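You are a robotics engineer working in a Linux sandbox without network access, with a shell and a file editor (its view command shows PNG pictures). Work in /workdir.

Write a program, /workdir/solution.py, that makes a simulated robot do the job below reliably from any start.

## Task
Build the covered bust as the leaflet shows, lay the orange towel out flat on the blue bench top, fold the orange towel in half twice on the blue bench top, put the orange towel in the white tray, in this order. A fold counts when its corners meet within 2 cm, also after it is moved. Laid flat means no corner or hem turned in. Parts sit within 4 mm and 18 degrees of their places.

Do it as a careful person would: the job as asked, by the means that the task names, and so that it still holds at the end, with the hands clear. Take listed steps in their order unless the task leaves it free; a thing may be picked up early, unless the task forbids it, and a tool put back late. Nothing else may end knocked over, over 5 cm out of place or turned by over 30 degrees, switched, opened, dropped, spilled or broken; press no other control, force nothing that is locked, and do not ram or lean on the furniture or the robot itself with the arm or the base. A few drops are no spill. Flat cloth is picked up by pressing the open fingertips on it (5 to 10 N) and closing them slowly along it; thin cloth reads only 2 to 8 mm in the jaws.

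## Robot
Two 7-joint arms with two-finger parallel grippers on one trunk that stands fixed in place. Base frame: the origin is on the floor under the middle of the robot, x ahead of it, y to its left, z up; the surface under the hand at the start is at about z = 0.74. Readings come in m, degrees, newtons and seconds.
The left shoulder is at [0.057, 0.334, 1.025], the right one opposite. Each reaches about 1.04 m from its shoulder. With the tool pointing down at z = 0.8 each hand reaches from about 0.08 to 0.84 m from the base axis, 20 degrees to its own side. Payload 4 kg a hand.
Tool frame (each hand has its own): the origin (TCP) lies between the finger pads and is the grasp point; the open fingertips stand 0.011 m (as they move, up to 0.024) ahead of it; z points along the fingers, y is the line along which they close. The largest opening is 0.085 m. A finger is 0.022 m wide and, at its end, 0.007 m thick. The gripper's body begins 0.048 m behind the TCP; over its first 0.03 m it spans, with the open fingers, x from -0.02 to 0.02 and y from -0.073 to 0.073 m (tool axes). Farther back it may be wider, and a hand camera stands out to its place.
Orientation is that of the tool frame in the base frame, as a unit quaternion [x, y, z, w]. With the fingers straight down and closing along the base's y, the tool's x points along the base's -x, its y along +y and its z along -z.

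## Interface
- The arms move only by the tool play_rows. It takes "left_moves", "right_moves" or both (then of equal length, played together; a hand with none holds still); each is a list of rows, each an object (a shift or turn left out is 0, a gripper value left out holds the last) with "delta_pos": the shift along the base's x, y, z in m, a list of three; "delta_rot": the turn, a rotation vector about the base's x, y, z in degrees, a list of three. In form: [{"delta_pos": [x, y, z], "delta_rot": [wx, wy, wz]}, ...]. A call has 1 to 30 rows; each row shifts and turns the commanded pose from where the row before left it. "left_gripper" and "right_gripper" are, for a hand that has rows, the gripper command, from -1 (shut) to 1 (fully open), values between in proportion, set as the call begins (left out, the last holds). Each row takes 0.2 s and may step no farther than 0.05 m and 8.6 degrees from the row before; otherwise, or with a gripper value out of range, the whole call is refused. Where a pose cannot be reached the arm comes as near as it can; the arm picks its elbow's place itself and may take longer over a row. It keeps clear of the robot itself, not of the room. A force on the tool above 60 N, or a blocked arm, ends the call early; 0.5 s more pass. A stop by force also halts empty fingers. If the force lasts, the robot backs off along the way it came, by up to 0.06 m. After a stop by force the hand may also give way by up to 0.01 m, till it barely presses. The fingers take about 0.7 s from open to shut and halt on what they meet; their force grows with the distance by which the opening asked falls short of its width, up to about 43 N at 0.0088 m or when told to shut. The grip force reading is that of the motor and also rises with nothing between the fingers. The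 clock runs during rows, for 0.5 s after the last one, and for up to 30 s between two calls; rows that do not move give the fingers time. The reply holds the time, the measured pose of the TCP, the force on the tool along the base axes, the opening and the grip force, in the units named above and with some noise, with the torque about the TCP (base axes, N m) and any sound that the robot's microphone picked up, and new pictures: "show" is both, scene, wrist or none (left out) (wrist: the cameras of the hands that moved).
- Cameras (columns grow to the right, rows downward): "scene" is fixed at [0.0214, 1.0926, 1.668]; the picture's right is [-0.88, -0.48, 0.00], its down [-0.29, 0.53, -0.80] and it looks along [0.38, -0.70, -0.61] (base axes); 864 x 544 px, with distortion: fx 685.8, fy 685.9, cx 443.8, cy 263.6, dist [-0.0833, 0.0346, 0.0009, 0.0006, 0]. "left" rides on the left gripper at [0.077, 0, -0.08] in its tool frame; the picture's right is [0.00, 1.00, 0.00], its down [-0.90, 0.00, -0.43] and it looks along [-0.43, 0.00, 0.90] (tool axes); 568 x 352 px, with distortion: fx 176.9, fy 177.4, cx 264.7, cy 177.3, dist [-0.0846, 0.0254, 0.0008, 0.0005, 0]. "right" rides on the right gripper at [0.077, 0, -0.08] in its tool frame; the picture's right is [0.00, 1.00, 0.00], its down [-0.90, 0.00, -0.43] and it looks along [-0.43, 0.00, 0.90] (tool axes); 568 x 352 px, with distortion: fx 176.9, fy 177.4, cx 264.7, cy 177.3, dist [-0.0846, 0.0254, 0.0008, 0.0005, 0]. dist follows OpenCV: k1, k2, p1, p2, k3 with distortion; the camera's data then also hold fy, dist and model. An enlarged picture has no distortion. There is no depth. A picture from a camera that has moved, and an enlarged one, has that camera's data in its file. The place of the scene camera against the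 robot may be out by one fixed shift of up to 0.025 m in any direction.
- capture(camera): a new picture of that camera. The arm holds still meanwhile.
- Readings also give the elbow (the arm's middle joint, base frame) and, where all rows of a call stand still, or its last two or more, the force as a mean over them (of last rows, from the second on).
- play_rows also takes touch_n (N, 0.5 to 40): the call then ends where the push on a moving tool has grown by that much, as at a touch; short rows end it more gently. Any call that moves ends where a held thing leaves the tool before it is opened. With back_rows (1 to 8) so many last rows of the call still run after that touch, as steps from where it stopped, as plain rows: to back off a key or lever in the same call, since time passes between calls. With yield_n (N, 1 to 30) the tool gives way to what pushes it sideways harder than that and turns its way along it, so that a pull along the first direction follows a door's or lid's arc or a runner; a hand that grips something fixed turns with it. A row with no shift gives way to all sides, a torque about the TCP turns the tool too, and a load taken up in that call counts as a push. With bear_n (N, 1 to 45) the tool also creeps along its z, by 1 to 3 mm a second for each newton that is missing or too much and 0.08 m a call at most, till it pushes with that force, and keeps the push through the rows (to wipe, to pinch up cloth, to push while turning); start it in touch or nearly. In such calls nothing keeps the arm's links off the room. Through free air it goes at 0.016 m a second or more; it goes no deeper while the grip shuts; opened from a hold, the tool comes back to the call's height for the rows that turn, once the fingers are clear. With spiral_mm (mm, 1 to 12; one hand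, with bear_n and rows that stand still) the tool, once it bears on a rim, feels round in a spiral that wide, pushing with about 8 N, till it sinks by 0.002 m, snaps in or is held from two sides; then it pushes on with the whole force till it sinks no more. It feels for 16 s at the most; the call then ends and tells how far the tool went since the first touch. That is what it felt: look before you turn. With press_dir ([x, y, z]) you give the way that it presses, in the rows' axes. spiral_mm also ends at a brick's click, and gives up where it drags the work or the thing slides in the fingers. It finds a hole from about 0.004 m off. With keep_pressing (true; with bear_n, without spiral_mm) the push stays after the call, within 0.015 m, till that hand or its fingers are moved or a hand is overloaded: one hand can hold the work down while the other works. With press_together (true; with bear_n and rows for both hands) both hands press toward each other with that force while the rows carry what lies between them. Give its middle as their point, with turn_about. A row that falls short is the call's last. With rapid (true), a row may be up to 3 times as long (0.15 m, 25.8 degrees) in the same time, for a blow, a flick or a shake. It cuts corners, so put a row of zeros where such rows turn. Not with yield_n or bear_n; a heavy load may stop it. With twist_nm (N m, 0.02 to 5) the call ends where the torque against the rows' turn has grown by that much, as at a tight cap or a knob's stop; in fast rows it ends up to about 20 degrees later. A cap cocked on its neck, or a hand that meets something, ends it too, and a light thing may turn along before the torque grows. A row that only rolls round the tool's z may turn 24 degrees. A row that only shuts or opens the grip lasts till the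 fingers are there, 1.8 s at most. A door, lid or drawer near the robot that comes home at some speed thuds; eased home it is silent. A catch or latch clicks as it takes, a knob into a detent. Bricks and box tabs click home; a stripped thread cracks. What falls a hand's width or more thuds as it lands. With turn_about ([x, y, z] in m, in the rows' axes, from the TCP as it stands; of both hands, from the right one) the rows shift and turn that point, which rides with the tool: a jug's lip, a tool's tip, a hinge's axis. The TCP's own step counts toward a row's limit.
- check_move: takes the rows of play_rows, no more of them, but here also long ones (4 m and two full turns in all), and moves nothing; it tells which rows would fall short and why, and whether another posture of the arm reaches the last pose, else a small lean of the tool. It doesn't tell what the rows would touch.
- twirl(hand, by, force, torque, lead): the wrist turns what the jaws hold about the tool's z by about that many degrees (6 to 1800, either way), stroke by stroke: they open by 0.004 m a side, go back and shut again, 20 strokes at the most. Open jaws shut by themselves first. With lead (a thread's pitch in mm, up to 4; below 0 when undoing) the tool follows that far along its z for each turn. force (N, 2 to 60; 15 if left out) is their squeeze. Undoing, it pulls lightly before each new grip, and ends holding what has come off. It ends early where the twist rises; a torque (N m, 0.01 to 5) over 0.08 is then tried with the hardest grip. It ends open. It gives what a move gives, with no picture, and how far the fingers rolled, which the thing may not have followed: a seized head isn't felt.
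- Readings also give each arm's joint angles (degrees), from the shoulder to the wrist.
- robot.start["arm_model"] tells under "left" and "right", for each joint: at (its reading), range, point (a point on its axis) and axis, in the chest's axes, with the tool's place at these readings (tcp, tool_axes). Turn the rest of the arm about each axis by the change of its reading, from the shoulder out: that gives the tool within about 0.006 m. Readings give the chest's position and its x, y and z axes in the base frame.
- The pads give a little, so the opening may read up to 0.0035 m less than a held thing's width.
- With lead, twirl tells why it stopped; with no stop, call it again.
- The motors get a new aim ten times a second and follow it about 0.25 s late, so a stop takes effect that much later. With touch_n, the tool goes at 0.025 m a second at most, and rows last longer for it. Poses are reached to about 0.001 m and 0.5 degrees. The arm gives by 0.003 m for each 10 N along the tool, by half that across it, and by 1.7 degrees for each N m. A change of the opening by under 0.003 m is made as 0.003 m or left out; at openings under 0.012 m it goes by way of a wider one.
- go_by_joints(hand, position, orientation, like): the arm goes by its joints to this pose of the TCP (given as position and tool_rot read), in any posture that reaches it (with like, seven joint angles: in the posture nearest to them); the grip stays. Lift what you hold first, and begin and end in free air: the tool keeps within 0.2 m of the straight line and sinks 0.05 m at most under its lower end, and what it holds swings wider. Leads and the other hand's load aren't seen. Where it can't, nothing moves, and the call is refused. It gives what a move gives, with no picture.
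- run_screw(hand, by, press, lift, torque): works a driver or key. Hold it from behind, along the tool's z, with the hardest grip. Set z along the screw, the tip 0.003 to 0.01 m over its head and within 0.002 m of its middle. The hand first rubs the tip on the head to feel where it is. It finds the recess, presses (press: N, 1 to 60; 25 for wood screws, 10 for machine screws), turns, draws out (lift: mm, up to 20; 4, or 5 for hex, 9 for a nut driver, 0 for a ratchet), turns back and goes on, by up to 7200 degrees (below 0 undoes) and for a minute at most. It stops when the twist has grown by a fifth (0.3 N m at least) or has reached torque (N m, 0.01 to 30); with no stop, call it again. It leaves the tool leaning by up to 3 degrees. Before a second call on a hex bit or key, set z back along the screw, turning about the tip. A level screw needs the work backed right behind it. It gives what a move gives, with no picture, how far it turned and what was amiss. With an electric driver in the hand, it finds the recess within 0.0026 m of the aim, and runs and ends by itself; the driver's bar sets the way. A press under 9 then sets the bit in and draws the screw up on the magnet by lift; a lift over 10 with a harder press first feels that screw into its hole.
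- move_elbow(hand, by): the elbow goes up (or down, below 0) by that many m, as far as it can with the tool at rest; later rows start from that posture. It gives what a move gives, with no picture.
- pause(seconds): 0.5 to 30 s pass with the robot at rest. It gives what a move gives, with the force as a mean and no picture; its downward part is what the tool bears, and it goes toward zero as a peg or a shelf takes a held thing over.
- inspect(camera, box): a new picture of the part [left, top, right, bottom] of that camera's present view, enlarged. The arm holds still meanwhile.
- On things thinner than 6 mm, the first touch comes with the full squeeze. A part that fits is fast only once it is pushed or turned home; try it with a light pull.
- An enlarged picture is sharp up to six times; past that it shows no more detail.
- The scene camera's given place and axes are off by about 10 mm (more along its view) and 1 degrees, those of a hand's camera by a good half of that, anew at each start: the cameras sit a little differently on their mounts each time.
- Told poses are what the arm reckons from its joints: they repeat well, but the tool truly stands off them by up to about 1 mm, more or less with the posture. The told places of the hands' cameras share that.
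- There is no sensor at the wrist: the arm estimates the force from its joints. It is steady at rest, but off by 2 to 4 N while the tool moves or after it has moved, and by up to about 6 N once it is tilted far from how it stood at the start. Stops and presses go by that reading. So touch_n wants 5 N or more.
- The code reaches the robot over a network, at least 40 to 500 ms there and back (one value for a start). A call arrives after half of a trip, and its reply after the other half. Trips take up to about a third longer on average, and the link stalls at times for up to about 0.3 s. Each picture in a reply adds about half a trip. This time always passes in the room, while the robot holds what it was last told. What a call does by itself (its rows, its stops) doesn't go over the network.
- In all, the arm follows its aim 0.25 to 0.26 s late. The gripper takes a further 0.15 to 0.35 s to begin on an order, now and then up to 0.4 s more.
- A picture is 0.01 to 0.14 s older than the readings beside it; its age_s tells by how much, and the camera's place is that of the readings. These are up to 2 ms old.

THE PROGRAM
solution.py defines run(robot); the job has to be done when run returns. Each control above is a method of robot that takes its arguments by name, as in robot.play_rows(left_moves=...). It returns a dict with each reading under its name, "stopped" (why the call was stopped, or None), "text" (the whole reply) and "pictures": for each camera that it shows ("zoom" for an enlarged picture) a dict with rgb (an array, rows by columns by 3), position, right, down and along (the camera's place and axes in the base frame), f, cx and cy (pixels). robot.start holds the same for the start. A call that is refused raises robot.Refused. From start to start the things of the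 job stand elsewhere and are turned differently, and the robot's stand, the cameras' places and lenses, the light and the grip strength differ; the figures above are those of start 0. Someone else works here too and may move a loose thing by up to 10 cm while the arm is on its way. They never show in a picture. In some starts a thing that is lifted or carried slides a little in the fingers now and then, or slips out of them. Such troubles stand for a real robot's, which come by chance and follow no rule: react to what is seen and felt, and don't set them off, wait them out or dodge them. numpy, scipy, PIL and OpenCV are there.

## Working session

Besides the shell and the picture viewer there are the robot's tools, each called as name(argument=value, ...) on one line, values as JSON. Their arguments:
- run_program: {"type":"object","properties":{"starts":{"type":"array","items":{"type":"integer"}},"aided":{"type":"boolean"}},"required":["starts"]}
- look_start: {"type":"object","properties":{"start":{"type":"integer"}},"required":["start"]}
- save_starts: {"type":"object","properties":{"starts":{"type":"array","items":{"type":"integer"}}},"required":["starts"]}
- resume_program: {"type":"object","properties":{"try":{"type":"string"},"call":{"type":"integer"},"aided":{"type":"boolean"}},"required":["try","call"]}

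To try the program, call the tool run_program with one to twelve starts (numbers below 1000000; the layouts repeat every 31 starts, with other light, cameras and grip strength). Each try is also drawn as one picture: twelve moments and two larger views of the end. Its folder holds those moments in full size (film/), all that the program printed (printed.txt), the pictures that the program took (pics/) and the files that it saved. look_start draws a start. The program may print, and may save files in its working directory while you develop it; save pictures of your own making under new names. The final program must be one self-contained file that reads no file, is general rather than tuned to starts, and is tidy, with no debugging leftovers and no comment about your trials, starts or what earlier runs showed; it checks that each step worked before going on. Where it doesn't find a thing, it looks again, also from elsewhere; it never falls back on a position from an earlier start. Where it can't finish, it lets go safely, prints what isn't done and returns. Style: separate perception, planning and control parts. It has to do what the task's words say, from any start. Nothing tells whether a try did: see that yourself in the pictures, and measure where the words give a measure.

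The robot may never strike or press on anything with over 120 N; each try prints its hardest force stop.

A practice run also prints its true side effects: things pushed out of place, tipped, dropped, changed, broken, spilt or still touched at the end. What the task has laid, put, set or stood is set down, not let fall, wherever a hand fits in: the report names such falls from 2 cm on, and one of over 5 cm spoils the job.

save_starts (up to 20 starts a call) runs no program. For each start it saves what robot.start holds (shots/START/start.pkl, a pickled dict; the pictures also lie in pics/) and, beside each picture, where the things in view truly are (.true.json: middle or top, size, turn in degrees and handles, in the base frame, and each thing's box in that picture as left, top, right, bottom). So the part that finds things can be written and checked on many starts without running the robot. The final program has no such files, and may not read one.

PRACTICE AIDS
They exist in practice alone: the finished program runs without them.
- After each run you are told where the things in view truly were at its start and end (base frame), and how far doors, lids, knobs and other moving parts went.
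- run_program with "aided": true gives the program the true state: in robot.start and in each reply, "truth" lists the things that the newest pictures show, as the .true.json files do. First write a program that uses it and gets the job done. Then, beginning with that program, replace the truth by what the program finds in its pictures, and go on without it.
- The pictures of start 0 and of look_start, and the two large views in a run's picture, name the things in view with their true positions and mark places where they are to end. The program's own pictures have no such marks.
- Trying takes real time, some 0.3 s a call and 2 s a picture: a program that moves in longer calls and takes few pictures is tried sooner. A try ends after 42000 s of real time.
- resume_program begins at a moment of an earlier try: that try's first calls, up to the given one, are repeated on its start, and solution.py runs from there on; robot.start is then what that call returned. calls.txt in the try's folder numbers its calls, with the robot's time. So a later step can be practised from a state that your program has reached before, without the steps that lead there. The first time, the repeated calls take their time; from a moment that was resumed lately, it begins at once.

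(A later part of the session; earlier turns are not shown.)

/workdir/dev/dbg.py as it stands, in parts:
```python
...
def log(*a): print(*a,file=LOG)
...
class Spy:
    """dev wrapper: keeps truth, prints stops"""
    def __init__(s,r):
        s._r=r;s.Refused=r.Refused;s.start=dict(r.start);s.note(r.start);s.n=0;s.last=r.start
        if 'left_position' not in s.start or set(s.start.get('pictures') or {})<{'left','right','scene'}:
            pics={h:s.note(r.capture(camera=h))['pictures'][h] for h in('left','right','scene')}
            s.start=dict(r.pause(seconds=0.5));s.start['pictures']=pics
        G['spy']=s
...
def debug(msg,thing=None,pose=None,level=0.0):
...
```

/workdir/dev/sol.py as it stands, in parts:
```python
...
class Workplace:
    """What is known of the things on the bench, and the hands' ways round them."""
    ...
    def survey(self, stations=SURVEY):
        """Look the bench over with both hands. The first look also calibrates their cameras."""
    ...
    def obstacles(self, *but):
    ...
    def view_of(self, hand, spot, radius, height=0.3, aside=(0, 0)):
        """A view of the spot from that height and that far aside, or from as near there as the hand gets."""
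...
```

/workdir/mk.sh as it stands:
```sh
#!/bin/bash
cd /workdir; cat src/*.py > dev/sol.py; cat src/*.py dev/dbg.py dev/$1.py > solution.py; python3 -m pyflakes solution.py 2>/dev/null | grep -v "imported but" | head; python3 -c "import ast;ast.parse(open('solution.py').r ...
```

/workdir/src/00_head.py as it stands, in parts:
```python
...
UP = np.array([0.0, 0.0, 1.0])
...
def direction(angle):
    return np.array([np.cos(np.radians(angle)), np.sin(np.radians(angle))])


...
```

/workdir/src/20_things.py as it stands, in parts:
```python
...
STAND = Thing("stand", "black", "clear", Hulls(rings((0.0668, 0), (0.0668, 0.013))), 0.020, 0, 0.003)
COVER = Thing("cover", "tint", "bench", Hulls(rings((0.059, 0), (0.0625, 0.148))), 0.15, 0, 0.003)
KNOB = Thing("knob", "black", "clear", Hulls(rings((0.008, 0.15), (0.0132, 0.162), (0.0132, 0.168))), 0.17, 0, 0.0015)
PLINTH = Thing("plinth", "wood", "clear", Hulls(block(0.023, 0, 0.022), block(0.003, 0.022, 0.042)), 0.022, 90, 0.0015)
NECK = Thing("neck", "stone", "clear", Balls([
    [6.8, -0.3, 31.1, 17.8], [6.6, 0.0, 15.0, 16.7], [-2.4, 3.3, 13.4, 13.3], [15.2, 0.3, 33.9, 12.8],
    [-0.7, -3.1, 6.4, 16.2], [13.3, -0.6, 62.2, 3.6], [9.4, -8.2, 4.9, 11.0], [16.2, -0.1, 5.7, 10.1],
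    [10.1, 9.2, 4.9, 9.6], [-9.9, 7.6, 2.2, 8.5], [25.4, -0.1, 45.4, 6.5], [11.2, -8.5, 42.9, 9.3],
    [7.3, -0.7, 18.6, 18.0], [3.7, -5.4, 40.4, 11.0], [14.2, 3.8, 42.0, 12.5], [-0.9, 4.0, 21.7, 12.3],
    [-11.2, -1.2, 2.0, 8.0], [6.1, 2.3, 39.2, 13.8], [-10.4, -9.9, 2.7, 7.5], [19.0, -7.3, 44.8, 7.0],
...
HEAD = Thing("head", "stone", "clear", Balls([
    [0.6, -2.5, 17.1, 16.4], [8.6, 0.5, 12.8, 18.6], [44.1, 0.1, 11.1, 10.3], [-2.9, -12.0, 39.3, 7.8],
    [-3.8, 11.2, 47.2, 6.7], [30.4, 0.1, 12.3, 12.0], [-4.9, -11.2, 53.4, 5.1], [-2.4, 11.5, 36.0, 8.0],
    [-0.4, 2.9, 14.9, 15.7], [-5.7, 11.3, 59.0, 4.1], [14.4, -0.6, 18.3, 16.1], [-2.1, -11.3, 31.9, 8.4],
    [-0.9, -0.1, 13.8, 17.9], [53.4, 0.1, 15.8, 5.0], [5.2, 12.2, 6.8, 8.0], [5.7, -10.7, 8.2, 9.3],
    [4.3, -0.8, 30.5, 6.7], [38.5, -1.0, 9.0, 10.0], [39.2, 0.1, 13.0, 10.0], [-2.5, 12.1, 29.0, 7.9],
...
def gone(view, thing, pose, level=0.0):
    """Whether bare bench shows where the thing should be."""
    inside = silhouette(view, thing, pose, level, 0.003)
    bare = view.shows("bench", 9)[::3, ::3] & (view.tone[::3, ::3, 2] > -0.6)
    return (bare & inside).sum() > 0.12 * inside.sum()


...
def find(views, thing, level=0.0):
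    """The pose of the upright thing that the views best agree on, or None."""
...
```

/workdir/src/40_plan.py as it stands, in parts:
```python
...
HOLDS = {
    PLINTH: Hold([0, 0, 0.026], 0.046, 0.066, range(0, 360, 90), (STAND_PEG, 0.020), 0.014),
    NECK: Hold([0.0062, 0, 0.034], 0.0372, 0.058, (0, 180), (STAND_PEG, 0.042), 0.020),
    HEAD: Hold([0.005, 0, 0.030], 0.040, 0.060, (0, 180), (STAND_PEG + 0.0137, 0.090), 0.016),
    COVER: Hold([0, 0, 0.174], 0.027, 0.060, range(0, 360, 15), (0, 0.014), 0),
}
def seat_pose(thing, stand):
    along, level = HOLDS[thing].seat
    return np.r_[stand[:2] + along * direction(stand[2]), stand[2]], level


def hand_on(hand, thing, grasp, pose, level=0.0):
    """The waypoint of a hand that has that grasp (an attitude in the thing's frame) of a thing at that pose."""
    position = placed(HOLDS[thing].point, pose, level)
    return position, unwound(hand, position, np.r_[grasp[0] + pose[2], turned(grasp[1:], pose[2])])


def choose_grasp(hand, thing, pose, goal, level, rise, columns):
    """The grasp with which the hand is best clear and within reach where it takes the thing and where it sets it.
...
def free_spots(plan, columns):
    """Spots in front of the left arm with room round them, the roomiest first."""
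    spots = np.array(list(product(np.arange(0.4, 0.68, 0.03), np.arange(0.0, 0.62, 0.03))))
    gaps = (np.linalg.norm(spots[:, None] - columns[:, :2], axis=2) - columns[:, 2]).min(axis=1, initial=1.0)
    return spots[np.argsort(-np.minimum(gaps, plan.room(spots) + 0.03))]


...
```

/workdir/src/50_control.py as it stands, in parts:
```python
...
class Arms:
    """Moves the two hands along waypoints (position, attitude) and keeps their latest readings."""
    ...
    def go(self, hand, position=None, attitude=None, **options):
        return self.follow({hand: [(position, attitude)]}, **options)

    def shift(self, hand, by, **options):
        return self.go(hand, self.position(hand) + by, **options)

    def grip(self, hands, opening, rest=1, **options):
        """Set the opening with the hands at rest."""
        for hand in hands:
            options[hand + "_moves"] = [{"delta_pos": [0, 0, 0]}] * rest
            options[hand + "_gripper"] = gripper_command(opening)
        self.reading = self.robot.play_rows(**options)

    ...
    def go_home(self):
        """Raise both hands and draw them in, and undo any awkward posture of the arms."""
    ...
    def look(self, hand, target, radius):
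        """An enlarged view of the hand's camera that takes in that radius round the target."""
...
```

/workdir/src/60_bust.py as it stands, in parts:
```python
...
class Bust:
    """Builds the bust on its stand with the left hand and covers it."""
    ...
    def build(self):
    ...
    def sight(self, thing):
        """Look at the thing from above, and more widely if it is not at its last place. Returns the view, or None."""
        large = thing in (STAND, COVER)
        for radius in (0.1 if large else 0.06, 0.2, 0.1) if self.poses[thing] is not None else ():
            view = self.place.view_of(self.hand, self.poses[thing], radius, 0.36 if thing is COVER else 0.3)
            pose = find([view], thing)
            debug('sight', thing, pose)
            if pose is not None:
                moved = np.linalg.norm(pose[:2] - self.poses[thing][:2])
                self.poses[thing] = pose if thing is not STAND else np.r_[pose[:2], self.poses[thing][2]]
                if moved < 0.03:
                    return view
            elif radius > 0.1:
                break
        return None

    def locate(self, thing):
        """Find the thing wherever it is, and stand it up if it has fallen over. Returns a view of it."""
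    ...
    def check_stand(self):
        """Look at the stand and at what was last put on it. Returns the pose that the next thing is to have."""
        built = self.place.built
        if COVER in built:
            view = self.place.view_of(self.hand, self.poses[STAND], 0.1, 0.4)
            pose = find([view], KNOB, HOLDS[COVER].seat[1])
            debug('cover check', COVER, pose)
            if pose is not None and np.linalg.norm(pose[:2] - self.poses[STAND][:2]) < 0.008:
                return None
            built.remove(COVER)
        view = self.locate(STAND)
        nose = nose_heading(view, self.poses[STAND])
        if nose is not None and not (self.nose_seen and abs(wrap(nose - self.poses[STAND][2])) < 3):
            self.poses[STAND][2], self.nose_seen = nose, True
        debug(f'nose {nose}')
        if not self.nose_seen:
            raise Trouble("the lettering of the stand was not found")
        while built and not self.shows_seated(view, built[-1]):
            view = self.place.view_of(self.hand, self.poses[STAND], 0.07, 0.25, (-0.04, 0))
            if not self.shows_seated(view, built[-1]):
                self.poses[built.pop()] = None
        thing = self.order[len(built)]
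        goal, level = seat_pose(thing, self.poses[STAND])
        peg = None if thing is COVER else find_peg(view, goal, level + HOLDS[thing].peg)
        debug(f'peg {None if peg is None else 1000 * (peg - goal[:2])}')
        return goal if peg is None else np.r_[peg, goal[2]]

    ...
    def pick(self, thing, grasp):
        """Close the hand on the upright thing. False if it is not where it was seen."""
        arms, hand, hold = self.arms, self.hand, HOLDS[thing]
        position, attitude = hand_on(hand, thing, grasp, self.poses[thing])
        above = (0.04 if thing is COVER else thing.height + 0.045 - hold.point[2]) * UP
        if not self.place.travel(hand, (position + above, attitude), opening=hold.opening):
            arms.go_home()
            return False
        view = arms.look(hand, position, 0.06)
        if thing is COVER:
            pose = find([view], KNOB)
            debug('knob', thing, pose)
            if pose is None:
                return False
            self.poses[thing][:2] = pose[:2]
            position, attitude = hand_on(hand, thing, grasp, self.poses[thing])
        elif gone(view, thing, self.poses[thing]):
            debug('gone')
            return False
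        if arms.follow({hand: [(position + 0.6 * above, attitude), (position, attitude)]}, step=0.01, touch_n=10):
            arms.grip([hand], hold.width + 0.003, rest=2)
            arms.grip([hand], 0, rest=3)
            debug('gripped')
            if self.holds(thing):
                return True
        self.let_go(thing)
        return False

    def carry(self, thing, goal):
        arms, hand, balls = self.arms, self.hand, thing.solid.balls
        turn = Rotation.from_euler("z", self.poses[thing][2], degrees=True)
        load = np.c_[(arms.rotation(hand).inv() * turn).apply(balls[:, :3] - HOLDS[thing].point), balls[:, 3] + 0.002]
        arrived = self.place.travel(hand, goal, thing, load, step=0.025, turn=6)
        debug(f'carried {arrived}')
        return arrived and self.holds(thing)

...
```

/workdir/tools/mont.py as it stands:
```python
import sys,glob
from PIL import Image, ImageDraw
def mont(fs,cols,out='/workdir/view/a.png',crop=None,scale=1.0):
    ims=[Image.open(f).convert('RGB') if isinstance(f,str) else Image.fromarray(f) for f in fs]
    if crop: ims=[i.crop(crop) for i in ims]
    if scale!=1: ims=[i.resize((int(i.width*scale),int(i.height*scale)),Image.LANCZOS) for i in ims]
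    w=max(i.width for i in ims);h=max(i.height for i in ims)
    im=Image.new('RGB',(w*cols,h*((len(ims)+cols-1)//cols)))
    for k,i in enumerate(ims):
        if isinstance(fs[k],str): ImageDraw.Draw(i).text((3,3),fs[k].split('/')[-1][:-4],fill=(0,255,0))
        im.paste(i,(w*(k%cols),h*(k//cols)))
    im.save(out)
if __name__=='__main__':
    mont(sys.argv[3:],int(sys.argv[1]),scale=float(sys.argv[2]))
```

```bash
cd /workdir/runs; cut -c1-170 016_start3/log.txt | head -90; for s in 1 14; do echo == $s; grep -n -A14 -m1 "sight cover" 016_start$s/log.txt | cut -c1-200; done; grep -h -E "probe|pressed" 016_*/log.txt | tr -d '\n' | sed 's/|[^#]*#/\n#/g' | cut -c1-90 | awk '{$1="";$2="";print}' | tr '\n' ';' | cut -c1-3000
```

```text
#58 t39 surveyed stand true-est [0.1 0. ] z 0 yaw 90.0 tilt 0 | w 85.2 F [0.7, 1.0, 1.1] j7 90
#58 t39 surveyed plinth true-est [ 0.7 -0.3] z 0 yaw -0.0 tilt 0 | w 85.2 F [0.7, 1.0, 1.1] j7 90
#58 t39 surveyed neck true-est [ 0.8 -0.2] z 0 yaw 1.1 tilt 0 | w 85.2 F [0.7, 1.0, 1.1] j7 90
#58 t39 surveyed head true-est [ 0.4 -0.4] z 0 yaw 0.5 tilt 0 | w 85.2 F [0.7, 1.0, 1.1] j7 90
#58 t39 surveyed cover true-est [2.1 0.9] z 0 yaw 0.0 tilt 0 | w 85.2 F [0.7, 1.0, 1.1] j7 90
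[[8.9, 0.8, 9.0, 97.6, 0.1, 81.5, 90.2], [8.6, 1.2, 9.0, 97.3, 0.0, 81.6, 90.4]] [ 0.6 -0.5  0. ]
#60 t49 sight stand true-est [0.5 0.9] z 0 yaw 90.0 tilt 0 | w 85.2 F [0.8, 1.7, -0.1] j7 88
#60 t49 nose 88.79535367505078 | w 85.2 F [0.8, 1.7, -0.1] j7 88
#60 t49 peg [0.  0.3] | w 85.2 F [0.8, 1.7, -0.1] j7 88
#62 t51 sight plinth true-est [ 1.2 -0.7] z 0 yaw -0.1 tilt 0 | w 85.2 F [0.6, 1.5, 0.1] j7 113
#62 t51 grasp [180.  24.  -0.] gap 0.007 | w 85.2 F [0.6, 1.5, 0.1] j7 113
#68 t65 gripped | w 46.1 F [1.9, -1.3, 1.8] j7 -58
  STOP 68.5 stopped in row 17 (left hand): the held thing left the tool
#69 t68 travel short (array([0.7, 0.2, 0.8]), array([268.8,   0.5,  24. ])) (array([0.6, 0.2, 0.9]), array([264.6,   2. ,  24.1])) [44.1, 54.6, 51.7, 59.3, -15.8, 81.3, -
#69 t68 carried False | w 35.2 F [-0.9, 1.0, 0.6] j7 -89
#69 t68 LOST | w 35.2 F [-0.9, 1.0, 0.6] j7 -89
#72 t72 sight stand true-est [ 0.5 -0.4] z 0 yaw 90.0 tilt 0 | w 85.2 F [-0.1, 0.8, 1.0] j7 -97
#72 t72 nose 88.69393216301815 | w 85.2 F [-0.1, 0.8, 1.0] j7 -97
#72 t72 peg [ 0.1 -0.7] | w 85.2 F [-0.1, 0.8, 1.0] j7 -97
#74 t75 sight plinth None | w 85.2 F [0.2, -0.2, 1.5] j7 -71
#76 t77 sight plinth true-est [0.8 1.1] z 0 yaw -0.0 tilt 0 | w 85.2 F [0.0, -1.7, 0.6] j7 -71
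#78 t79 sight plinth true-est [0.5 0.5] z 0 yaw 0.3 tilt 0 | w 85.2 F [-0.1, 2.6, 0.1] j7 -83
#78 t79 grasp [ 0. 12.  0.] gap -0.002 | w 85.2 F [-0.1, 2.6, 0.1] j7 -83
#80 t81 sight cover true-est [ 1.  -0.6] z 0 yaw 0.0 tilt 0 | w 85.2 F [0.1, 1.4, 0.2] j7 -78
#83 t90 knob cover None | w 60.4 F [0.0, 1.2, -0.1] j7 138
#85 t92 sight neck true-est [ 0.6 -0.6] z 0 yaw 0.6 tilt 0 | w 85.2 F [0.7, 0.8, 0.5] j7 136
#90 t104 gripped | w 37.2 F [-0.1, 1.1, 1.3] j7 49
#91 t107 carried True | w 37.2 F [-1.0, -0.8, -0.3] j7 68
#96 t116 sight stand true-est [0. 1.] z 0 yaw 90.0 tilt 0 | w 85.2 F [-2.2, -0.1, 3.6] j7 40
#96 t116 nose 89.3163467391229 | w 85.2 F [-2.2, -0.1, 3.6] j7 40
#96 t116 peg [-0.2  0.2] | w 85.2 F [-2.2, -0.1, 3.6] j7 40
#98 t118 sight plinth true-est [1.1 0.2] z 0 yaw 0.2 tilt 0 | w 85.2 F [-0.3, -0.6, 1.4] j7 50
#98 t118 grasp [ 0. 12.  0.] gap 0.002 | w 85.2 F [-0.3, -0.6, 1.4] j7 50
#100 t120 sight cover true-est [ 1.6 -0.2] z 0 yaw 0.0 tilt 0 | w 85.2 F [-0.1, 0.9, 1.1] j7 59
#102 t125 knob cover true-est [ 1.1 -1.8] z 0 yaw 0.0 tilt 0 | w 60.0 F [-0.2, 0.6, -0.5] j7 148
#105 t131 gripped | w 27.5 F [-0.4, 1.6, 3.4] j7 147
#106 t136 carried True | w 27.5 F [-0.2, -0.3, 0.6] j7 106
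#111 t144 sight stand true-est [0.9 0.6] z 0 yaw 90.0 tilt 0 | w 85.2 F [-1.3, 0.8, 0.9] j7 125
#111 t144 nose 89.0735218746331 | w 85.2 F [-1.3, 0.8, 0.9] j7 125
#111 t144 peg [0.4 0.3] | w 85.2 F [-1.3, 0.8, 0.9] j7 125
#113 t146 sight plinth true-est [0.7 0. ] z 0 yaw 0.2 tilt 0 | w 85.2 F [-0.9, 1.0, 0.4] j7 131
#113 t146 grasp [90.  0.  0.] gap 0.013 | w 85.2 F [-0.9, 1.0, 0.4] j7 131
#118 t156 gripped | w 46.1 F [0.2, 0.5, 1.2] j7 72
#119 t159 carried True | w 46.1 F [0.7, 0.6, 2.0] j7 76
#122 t162 probe 0 [[ 0.6 -0.6  0.5]] | w 46.1 F [1.1, -0.1, 4.0] j7 76
#123 t164 pressed [ 0.7 -0.7  0. ] | w 46.1 F [-2.5, 0.4, 15.5] j7 75
#125 t168 released plinth true-est [-0.1 -0.9] z 0 yaw 0.2 tilt 0 | w 66.0 F [-1.2, 0.8, -0.6] j7 75
#127 t170 sight stand true-est [0.7 0.6] z 0 yaw 90.0 tilt 0 | w 84.8 F [-0.9, 0.8, 0.9] j7 83
#127 t170 nose 89.18344993890062 | w 84.8 F [-0.9, 0.8, 0.9] j7 83
#127 t170 seated plinth 1.00 | w 84.8 F [-0.9, 0.8, 0.9] j7 83
#127 t170 peg [-0.5 -0. ] | w 84.8 F [-0.9, 0.8, 0.9] j7 83
#129 t173 sight neck true-est [ 0.7 -0.7] z 0 yaw 0.1 tilt 0 | w 84.8 F [0.7, -0.1, 0.9] j7 116
#129 t173 grasp [180.   0.   0.] gap 0.033 | w 84.8 F [0.7, -0.1, 0.9] j7 116
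#134 t184 gripped | w 37.2 F [0.2, 0.5, 0.2] j7 65
#135 t190 carried True | w 37.2 F [1.2, 0.1, -0.7] j7 -84
#138 t194 probe 0 [[ 0.8 -0.2  1.2]] | w 37.2 F [-0.2, -2.5, 3.1] j7 -82
#139 t195 pressed [ 1.1 -0.2  1.1] | w 37.2 F [-4.0, -0.7, 17.0] j7 -83
#141 t199 released neck true-est [0.5 0.2] z 0 yaw 0.2 tilt 0 | w 58.0 F [0.0, 0.5, -2.8] j7 -84
#143 t202 sight stand true-est [ 0.3 -0.3] z 0 yaw 90.0 tilt 0 | w 85.2 F [-0.5, 2.0, 1.0] j7 -97
#143 t202 nose 88.88592757991263 | w 85.2 F [-0.5, 2.0, 1.0] j7 -97
#143 t202 seated neck 1.00 | w 85.2 F [-0.5, 2.0, 1.0] j7 -97
#143 t202 peg [-1.2 -1.1] | w 85.2 F [-0.5, 2.0, 1.0] j7 -97
#145 t204 sight head true-est [ 0.3 -0.2] z 0 yaw 0.8 tilt 0 | w 85.2 F [0.7, 0.8, -0.1] j7 -95
#145 t204 grasp [180.  12.  -0.] gap 0.030 | w 85.2 F [0.7, 0.8, -0.1] j7 -95
#151 t218 gripped | w 39.9 F [2.1, 0.1, -2.4] j7 80
#153 t226 carried True | w 39.9 F [0.1, 0.5, 0.5] j7 -86
#156 t229 probe 0 [[ 0.  -0.9  0.3]] | w 39.9 F [1.8, -0.9, 5.3] j7 -86
#157 t231 pressed [ 0.3 -0.7  0. ] | w 39.9 F [-1.0, -0.3, 17.5] j7 -86
#159 t235 released head true-est [ 0.3 -0.3] z -0 yaw 0.2 tilt 0 | w 60.0 F [-0.3, 0.1, 0.4] j7 -87
#161 t237 sight stand true-est [ 0.2 -0.2] z 0 yaw 90.0 tilt 0 | w 85.2 F [0.2, 1.2, 1.4] j7 -94
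#161 t237 nose None | w 85.2 F [0.2, 1.2, 1.4] j7 -94
#161 t237 seated head 1.00 | w 85.2 F [0.2, 1.2, 1.4] j7 -94
#161 t237 peg None | w 85.2 F [0.2, 1.2, 1.4] j7 -94
#163 t240 sight cover true-est [0.9 0.5] z 0 yaw 0.0 tilt 0 | w 85.2 F [-1.2, 0.3, 1.9] j7 -98
#163 t240 grasp [135.   0.   0.] gap 0.111 | w 85.2 F [-1.2, 0.3, 1.9] j7 -98
#165 t245 knob cover None | w 60.0 F [-0.6, 1.5, 0.7] j7 20
#167 t248 sight stand true-est [0.2 0.7] z 0 yaw 90.0 tilt 0 | w 85.2 F [-0.7, -1.4, 1.7] j7 48
#167 t248 nose None | w 85.2 F [-0.7, -1.4, 1.7] j7 48
#167 t248 seated head 1.00 | w 85.2 F [-0.7, -1.4, 1.7] j7 48
#167 t248 peg None | w 85.2 F [-0.7, -1.4, 1.7] j7 48
#169 t251 sight cover true-est [0.9 0.8] z 0 yaw 0.0 tilt 0 | w 85.2 F [0.8, 1.9, -0.2] j7 17
#169 t251 grasp [135.   0.   0.] gap 0.110 | w 85.2 F [0.8, 1.9, -0.2] j7 17
#171 t254 knob cover None | w 60.0 F [0.4, 0.4, -0.7] j7 20
#173 t256 sight stand true-est [0.1 1. ] z 0 yaw 90.0 tilt 0 | w 85.2 F [0.1, 0.2, -0.7] j7 47
#173 t256 nose None | w 85.2 F [0.1, 0.2, -0.7] j7 47
#173 t256 seated head 1.00 | w 85.2 F [0.1, 0.2, -0.7] j7 47
#173 t256 peg None | w 85.2 F [0.1, 0.2, -0.7] j7 47
#175 t259 sight cover true-est [1.  0.7] z 0 yaw 0.0 tilt 0 | w 85.2 F [0.3, 0.8, 1.7] j7 16
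#175 t259 grasp [270.   0.   0.] gap 0.136 | w 85.2 F [0.3, 0.8, 1.7] j7 16
#177 t265 knob cover None | w 60.0 F [-0.4, 2.1, 1.5] j7 -103
== 1
43:#111 t141 sight cover true-est [0.  1.3] z 0 yaw 0.0 tilt 0 | w 85.3 F [0.0, 0.9, 0.0] j7 -76
44-#111 t141 grasp [15.  11.6  3.1] gap 0.112 | w 85.3 F [0.0, 0.9, 0.0] j7 -76
45-#114 t150 knob cover None | w 59.8 F [-1.0, 2.0, -0.5] j7 156
46-#116 t152 sight stand true-est [0.9 2.2] z 0 yaw 90.0 tilt 0 | w 85.3 F [0.4, 0.3, -0.1] j7 122
47-#116 t152 nose None | w 85.3 F [0.4, 0.3, -0.1] j7 122
48-#116 t152 seated head 1.00 | w 85.3 F [0.4, 0.3, -0.1] j7 122
49-#116 t152 peg None | w 85.3 F [0.4, 0.3, -0.1] j7 122
50-#118 t155 sight cover true-est [0.4 1.2] z 0 yaw 0.0 tilt 0 | w 85.3 F [0.0, 1.4, -0.4] j7 110
51-#118 t155 grasp [15.  11.6  3.1] gap 0.112 | w 85.3 F [0.0, 1.4, -0.4] j7 110
52-#120 t159 knob cover None | w 59.8 F [-0.5, 1.9, -0.1] j7 156
53-#122 t162 sight stand true-est [0.9 2. ] z 0 yaw 90.0 tilt 0 | w 85.3 F [-0.1, 0.9, 0.1] j7 122
54-#122 t162 nose None | w 85.3 F [-0.1, 0.9, 0.1] j7 122
55-#122 t162 seated head 1.00 | w 85.3 F [-0.1, 0.9, 0.1] j7 122
56-#122 t162 peg None | w 85.3 F [-0.1, 0.9, 0.1] j7 122
57-#124 t164 sight cover true-est [0.6 0.7] z 0 yaw 0.0 tilt 0 | w 85.3 F [-0.5, 1.3, -1.1] j7 110
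== 14
49:#112 t142 sight cover true-est [-1.  -0.6] z 0 yaw 0.0 tilt 0 | w 85.1 F [-0.1, 1.1, 1.2] j7 96
50-#112 t142 grasp [30.  10.4  6. ] gap 0.136 | w 85.1 F [-0.1, 1.1, 1.2] j7 96
51-#114 t146 knob cover None | w 60.0 F [1.6, 2.4, 2.5] j7 140
52-#116 t149 sight stand true-est [-2.1  0.4] z 0 yaw 90.0 tilt 0 | w 85.1 F [0.2, 2.0, 0.9] j7 82
53-#116 t149 nose None | w 85.1 F [0.2, 2.0, 0.9] j7 82
54-#116 t149 seated head 1.00 | w 85.1 F [0.2, 2.0, 0.9] j7 82
55-#116 t149 peg None | w 85.1 F [0.2, 2.0, 0.9] j7 82
56-#118 t152 sight cover true-est [-1.  -0.8] z 0 yaw 0.0 tilt 0 | w 85.1 F [0.3, 0.9, 2.1] j7 97
57-#118 t152 grasp [30.  10.4  6. ] gap 0.136 | w 85.1 F [0.3, 0.9, 2.1] j7 97
58-#120 t155 knob cover None | w 60.0 F [-1.3, 0.4, 2.4] j7 141
59-#122 t159 sight stand true-est [-1.9  0.3] z 0 yaw 90.0 tilt 0 | w 85.1 F [-1.4, 2.1, 1.1] j7 83
60-#122 t159 nose None | w 85.1 F [-1.4, 2.1, 1.1] j7 83
61-#122 t159 seated head 1.00 | w 85.1 F [-1.4, 2.1, 1.1] j7 83
62-#122 t159 peg None | w 85.1 F [-1.4, 2.1, 1.1] j7 83
63-#124 t161 sight cover true-est [-1.  -0.4] z 0 yaw 0.0 tilt 0 | w 85.1 F [-1.6, -1.5, 0.0] j7 97
  probe 0 [[ 0.4 -0.5 0. ]];  pressed [ 0.9 -0.5 -0.1];  probe 0 [[0.6 0.4 0.7]];  pressed [0.9 0.3 0.6];  probe 0 [[0. 0.6 0.8]];  pressed [0.7 0.6 0.7];  probe 0 [[-0.7 0.3 -0.3]];  pressed [-0.6 0.3 -0.6];  probe 0 [[ 0.5 -0.3 18.5]#89 t102 pressed [-0.3 -1. 0.2];  probe 0 [[-0. -0.3 14.1]#106 t134 pressed [-1.7 -1.7 0.3];  probe 0 [[ 0.7 0.6 -0.1]];  pressed [ 0.8 0.5 -0.4];  probe 0 [[-0.5 -0.7 0.3]];  pressed [-0.3 -0.6 0.2];  probe 0 [[ 0.7 -0.2 0.9]];  pressed [ 1.3 -0.3 0.3];  probe 0 [[ 0. 0.3 -0.4]];  pressed [ 0.7 0.2 -0.9];  probe 0 [[-0.1 1.2 3.6]];  pressed [0.2 1.2 3.2];  probe 0 [[0.7 0.1 1.2]];  pressed [1. 0.3 1.1];  probe 0 [[0. 0.4 0.6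]];  pressed [0. 0.4 0.4];  probe 0 [[ 0.4 0.3 19.1]#90 t124 pressed [-0.1 -2.1 -0.2];  probe 0 [[ 0.4 -0.5 1.5]];  pressed [0.2 0.3 0.9];  probe 0 [[ 0.6 -0.6 0.5]];  pressed [ 0.7 -0.7 0. ];  probe 0 [[ 0.8 -0.2 1.2]];  pressed [ 1.1 -0.2 1.1];  probe 0 [[ 0. -0.9 0.3]];  pressed [ 0.3 -0.7 0. ];  probe 0 [[ 0.4 -0.5 0. ]];  pressed [ 1.3 -0.3 -0.2];  probe 0 [[-0.3 1.8 0.9]];  pressed [-0.1 1.8 0.9];  probe 0 [[ 1. 0.8 15.3]#106 t176 pressed [1.8 3.1 0.8];  probe 0 [[ 1.4 -1.6 0.5]];  pressed [ 1.6 -1.5 0.1];  probe 0 [[ 0.3 -0.3 3.5]];  pressed [ 1.1 -0.4 2.9];  probe 0 [[ 0.5 0.4 16.7]#118 t175 pressed [ 0.3 -2.9 0.4] | w 39.9 F [-4.8, 2.;
```

```bash
cd /workdir/runs; grep -v -E "nose|seated|peg|sight stand" 016_start14/log.txt | tail -32 | cut -c1-260; ls 016_start14/pics | tr '\n' ' ' | cut -c1-1500; grep -E "knob|cover check" 016_start{7,8}/log.txt | cut -c1-100
```

```text
#118 t152 grasp [30.  10.4  6. ] gap 0.136 | w 85.1 F [0.3, 0.9, 2.1] j7 97
#120 t155 knob cover None | w 60.0 F [-1.3, 0.4, 2.4] j7 141
#124 t161 sight cover true-est [-1.  -0.4] z 0 yaw 0.0 tilt 0 | w 85.1 F [-1.6, -1.5, 0.0] j7 97
#126 t163 sight cover true-est [-1.5 -0.4] z 0 yaw 0.0 tilt 0 | w 85.1 F [0.2, 0.0, 0.3] j7 67
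#126 t163 grasp [30.  10.4  6. ] gap 0.136 | w 85.1 F [0.2, 0.0, 0.3] j7 67
#128 t168 knob cover true-est [-4.3 -2.1] z 0 yaw 0.0 tilt 0 | w 60.0 F [-1.4, 1.5, 2.5] j7 145
#131 t174 gripped | w 27.6 F [0.0, 0.7, 1.5] j7 144
  STOP 175.7 stopped in row 7 (left hand): the held thing left the tool
#132 t176 travel short (array([0.7, 0.2, 1.1]), array([29. , 10.5,  5.8])) (array([0.8, 0.3, 1.1]), array([29.9, 19.1,  6.1])) [-1.3, 50.1, -12.2, 26.0, 17.0, 85.6, 146.7] | w 0.0 F [0.1, 1.9, 1.5] j7 147
#132 t176 carried False | w 0.0 F [0.1, 1.9, 1.5] j7 147
#132 t176 LOST | w 0.0 F [0.1, 1.9, 1.5] j7 147
#137 t183 sight cover None | w 85.1 F [-0.7, 0.3, 2.0] j7 67
#139 t185 sight cover None | w 85.1 F [-0.1, 1.3, 1.5] j7 66
#170 t207 surveyed cover None | w 85.1 F [-1.0, 0.6, 1.2] j7 90
#201 t225 surveyed cover None | w 85.1 F [-0.2, 2.5, 2.8] j7 91
#232 t244 surveyed cover None | w 85.1 F [-0.1, -0.7, 2.1] j7 90
#263 t263 surveyed cover None | w 85.1 F [0.8, -0.2, 1.2] j7 91
Traceback (most recent call last):
  File "solution.py", line 1229, in run
    Bust(W).build()
    ~~~~~~~~~~~~~^^
  File "solution.py", line 952, in build
    self.add(self.order[len(built)], goal)
    ~~~~~~~~^^^^^^^^^^^^^^^^^^^^^^^^^^^^^^
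  File "solution.py", line 1021, in add
    self.locate(thing)
    ~~~~~~~~~~~^^^^^^^
  File "solution.py", line 981, in locate
    raise Trouble(f"the {thing.name} was not found upright")
<run_path>.Trouble: the cover was not found upright

223.952778339386
000_left.json 000_left.png 000_right.json 000_right.png 000_scene.json 000_scene.png 007_zoom.json 007_zoom.png 008_zoom.json 008_zoom.png 009_zoom.json 009_zoom.png 010_zoom.json 010_zoom.png 011_zoom.json 011_zoom.png 012_zoom.json 012_zoom.png 013_zoom.json 013_zoom.png 014_zoom.json 014_zoom.png 017_zoom.json 017_zoom.png 018_zoom.json 018_zoom.png 019_zoom.json 019_zoom.png 020_zoom.json 020_zoom.png 021_zoom.json 021_zoom.png 022_zoom.json 022_zoom.png 023_zoom.json 023_zoom.png 024_zoom.json 024_zoom.png 026_zoom.json 026_zoom.png 027_zoom.json 027_zoom.png 028_zoom.json 028_zoom.png 029_zoom.json 029_zoom.png 030_zoom.json 030_zoom.png 031_zoom.json 031_zoom.png 032_zoom.json 032_zoom.png 033_zoom.json 033_zoom.png 036_zoom.json 036_zoom.png 037_zoom.json 037_zoom.png 038_zoom.json 038_zoom.png 039_zoom.json 039_zoom.png 040_zoom.json 040_zoom.png 041_zoom.json 041_zoom.png 042_zoom.json 042_zoom.png 043_zoom.json 043_zoom.png 045_zoom.json 045_zoom.png 046_zoom.json 046_zoom.png 047_zoom.json 047_zoom.png 048_zoom.json 048_zoom.png 049_zoom.json 049_zoom.png 050_zoom.json 050_zoom.png 051_zoom.json 051_zoom.png 052_zoom.json 052_zoom.png 055_zoom.json 055_zoom.png 056_zoom.json 056_zoom.png 057_zoom.json 057_zoom.png 058_zoom.json 058_zoom.png 059_zoom.json 059_zoom.png 060_zoom.json 060_zoom.png 061_zoom.json 061_zoom.png 062_zoom.json 062_zoom.png 066_zoom.json 066_zoom.png 068_zoom.json 068_zoom.png 071_zoom.json 071_zoom.png 077_zoom.json 077_zoom.png 086_zoom.js
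016_start7/log.txt:#114 t191 knob cover true-est [0.6 0.9] z 0 yaw 0.0 tilt 0 | w 59.9 F [0.9, 0.0, 
016_start7/log.txt:#125 t218 cover check cover None | w 85.1 F [-0.6, -0.7, 2.1] j7 139
016_start8/log.txt:#126 t190 knob cover true-est [ 1.5 -0.2] z 0 yaw 0.0 tilt 0 | w 60.1 F [-0.2, -0
016_start8/log.txt:#137 t216 cover check cover None | w 85.3 F [0.6, -1.1, -0.2] j7 37
```

```bash
cd /workdir/runs; ls 016_start14/pics | grep png | sed -n '56,68p' | tr '\n' ' '; ls 016_start7/pics | grep png | sed -n '56,72p' | tr '\n' ' '; sed -n '130,136p' 016_start14/calls.txt | cut -c1-200; ls 016_start14/film
```

```text
086_zoom.png 088_zoom.png 091_zoom.png 098_zoom.png 108_zoom.png 110_zoom.png 113_zoom.png 119_zoom.png 129_zoom.png 131_zoom.png 134_zoom.png 136_zoom.png 138_zoom.png 090_zoom.png 093_zoom.png 096_zoom.png 104_zoom.png 112_zoom.png 115_zoom.png 118_zoom.png 124_zoom.png 133_zoom.png 136_zoom.png 138_zoom.png 144_zoom.png 151_zoom.png 154_zoom.png 156_zoom.png 162_zoom.png 163_zoom.png 130 171.8 s play_rows
131 173.5 s play_rows
132 175.7 s play_rows
133 177.5 s play_rows
134 180.7 s play_rows
135 180.8 s inspect
136 183.1 s play_rows
00_0s.png
01_20s.png
02_52s.png
03_63s.png
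04_80s.png
05_100s.png
06_121s.png
07_146s.png
08_177s.png
09_199s.png
10_232s.png
11_263s.png
```

```bash
cd /workdir; P=runs/016_start14/pics; python3 tools/mont.py 4 0.55 $P/136_zoom.png $P/138_zoom.png $(ls $P/1[45]*_zoom.png | head -8) runs/016_start14/film/08_177s.png runs/016_start14/film/09_199s.png runs/016_start7/pics/154_zoom.png runs/016_start7/pics/162_zoom.png runs/016_start7/pics/163_zoom.png runs/016_start7/pics/156_zoom.png
```

```text
(no output)
```

View /workdir/view/a.png

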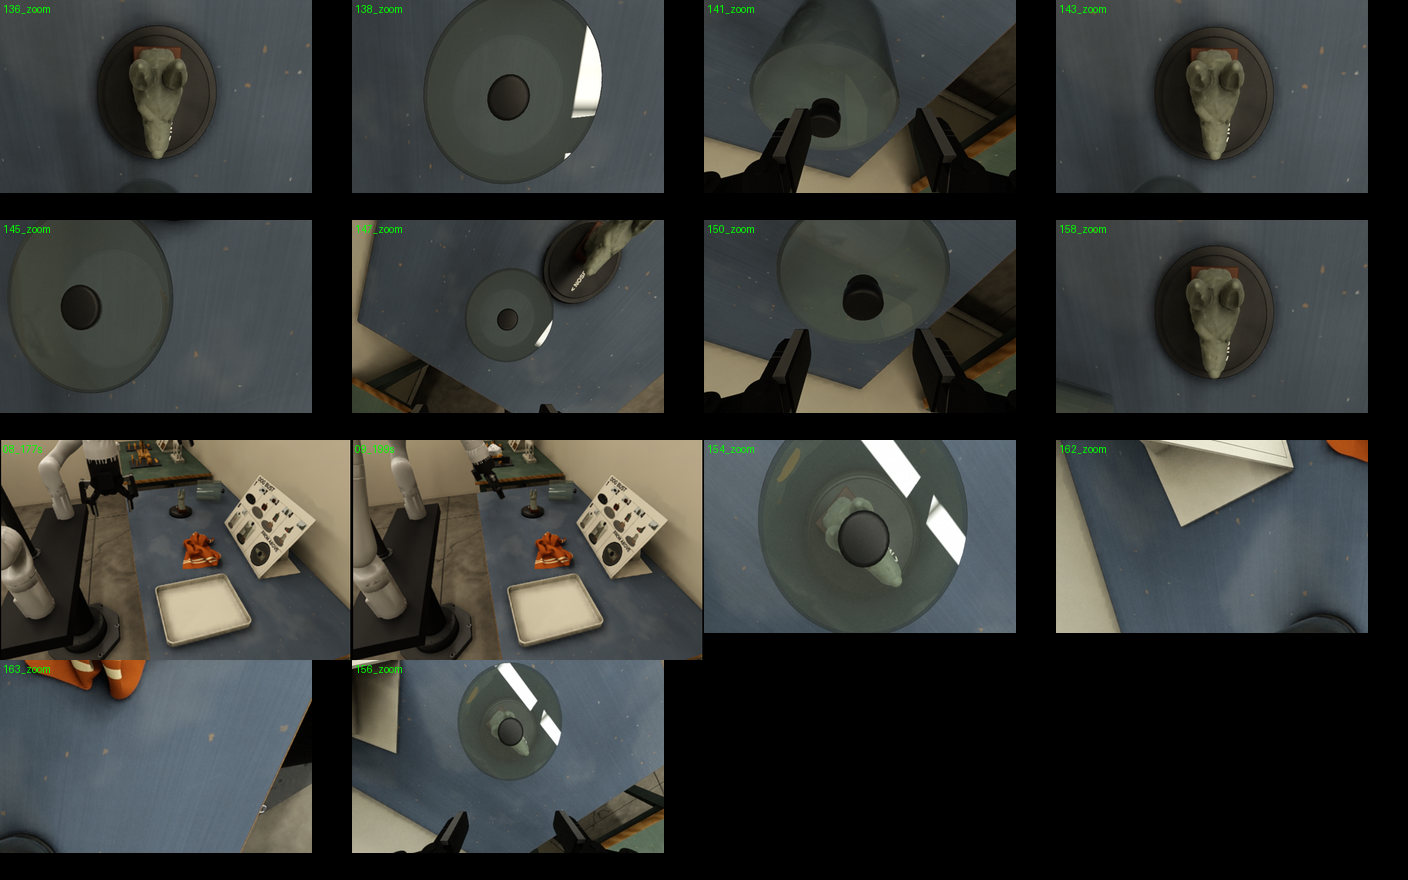

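```bash
cd /workdir; python3 - <<'EOF'
p='src/60_bust.py';s=open(p).read()
s=s.replace('''            view = self.place.view_of(self.hand, self.poses[STAND], 0.1, 0.4)
            pose = find([view], KNOB, HOLDS[COVER].seat[1])
            debug('cover check', COVER, pose)
            if pose is not None and np.linalg.norm(pose[:2] - self.poses[STAND][:2]) < 0.008:
                return None
''','''            view = self.place.view_of(self.hand, self.poses[STAND], 0.14, 0.4)
            debug('cover check', COVER, find([view], COVER, 0.014), 0.014)
            if not gone(view, COVER, *seat_pose(COVER, self.poses[STAND])):
                return None
''')
s=s.replace('''        view = arms.look(hand, position, 0.06)
        if thing is COVER:
            pose = find([view], KNOB)
            debug('knob', thing, pose)
            if pose is None:
                return False
            self.poses[thing][:2] = pose[:2]
            position, attitude = hand_on(hand, thing, grasp, self.poses[thing])
        elif gone(view, thing, self.poses[thing]):
''','''        if gone(arms.look(hand, position, 0.06), thing, self.poses[thing]):
''')
s=s.replace('''        large = thing in (STAND, COVER)
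        for radius in (0.1 if large else 0.06, 0.2, 0.1) if self.poses[thing] is not None else ():
''','''        near = {STAND: 0.1, COVER: 0.14}.get(thing, 0.06)
        for radius in (near, near + 0.12, near) if self.poses[thing] is not None else ():
''').replace("elif radius > 0.1:","elif radius > near:")
open(p,'w').write(s)
p='src/20_things.py';s=open(p).read()
import re
s=re.sub(r'KNOB = .*\n','',s)
s=s.replace('''    return (bare & inside).sum() > 0.12 * inside.sum()''','''    debug(f'bare {thing.name} {(bare & inside).sum() / max(inside.sum(), 1):.2f}')
    return (bare & inside).sum() > 0.12 * inside.sum()''')
open(p,'w').write(s)
EOF
cat > dev/b3.py <<'EOF'
def run(robot):
    A=Arms(Spy(robot));t0=time.time()
    try:
        W=Workplace(A);W.survey()
        B=Bust(W)
        k=int(abs(robot.start['left_position'][0])*1e4)
        for th in ((NECK,),(HEAD,),(HEAD,),(NECK,),(PLINTH,))[k%5]:
            B.locate(th);spot=free_spots(W.plan,W.obstacles(th))[0]
            g,goal,gap=choose_grasp('left',th,W.poses[th],np.r_[spot,W.poses[th][2]],0,0.03,W.obstacles(th))
            B.pick(th,g);p,a=hand_on('left',th,g,goal)
            B.carry(th,(p+0.06*UP,a));A.go('left',None,np.r_[a[0],50*direction(k%180-90)]);A.shift('left',-0.02*UP)
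            A.grip(['left'],0.085,rest=5);A.shift('left',0.1*UP);debug('DROPPED '+th.name)
        B.build()
        debug('done')
        A.go_home()
    except Exception as e:
        import traceback;log(traceback.format_exc());print(repr(e))
    log(time.time()-t0)
EOF
./mk.sh b3
```

```text
(no output)
```

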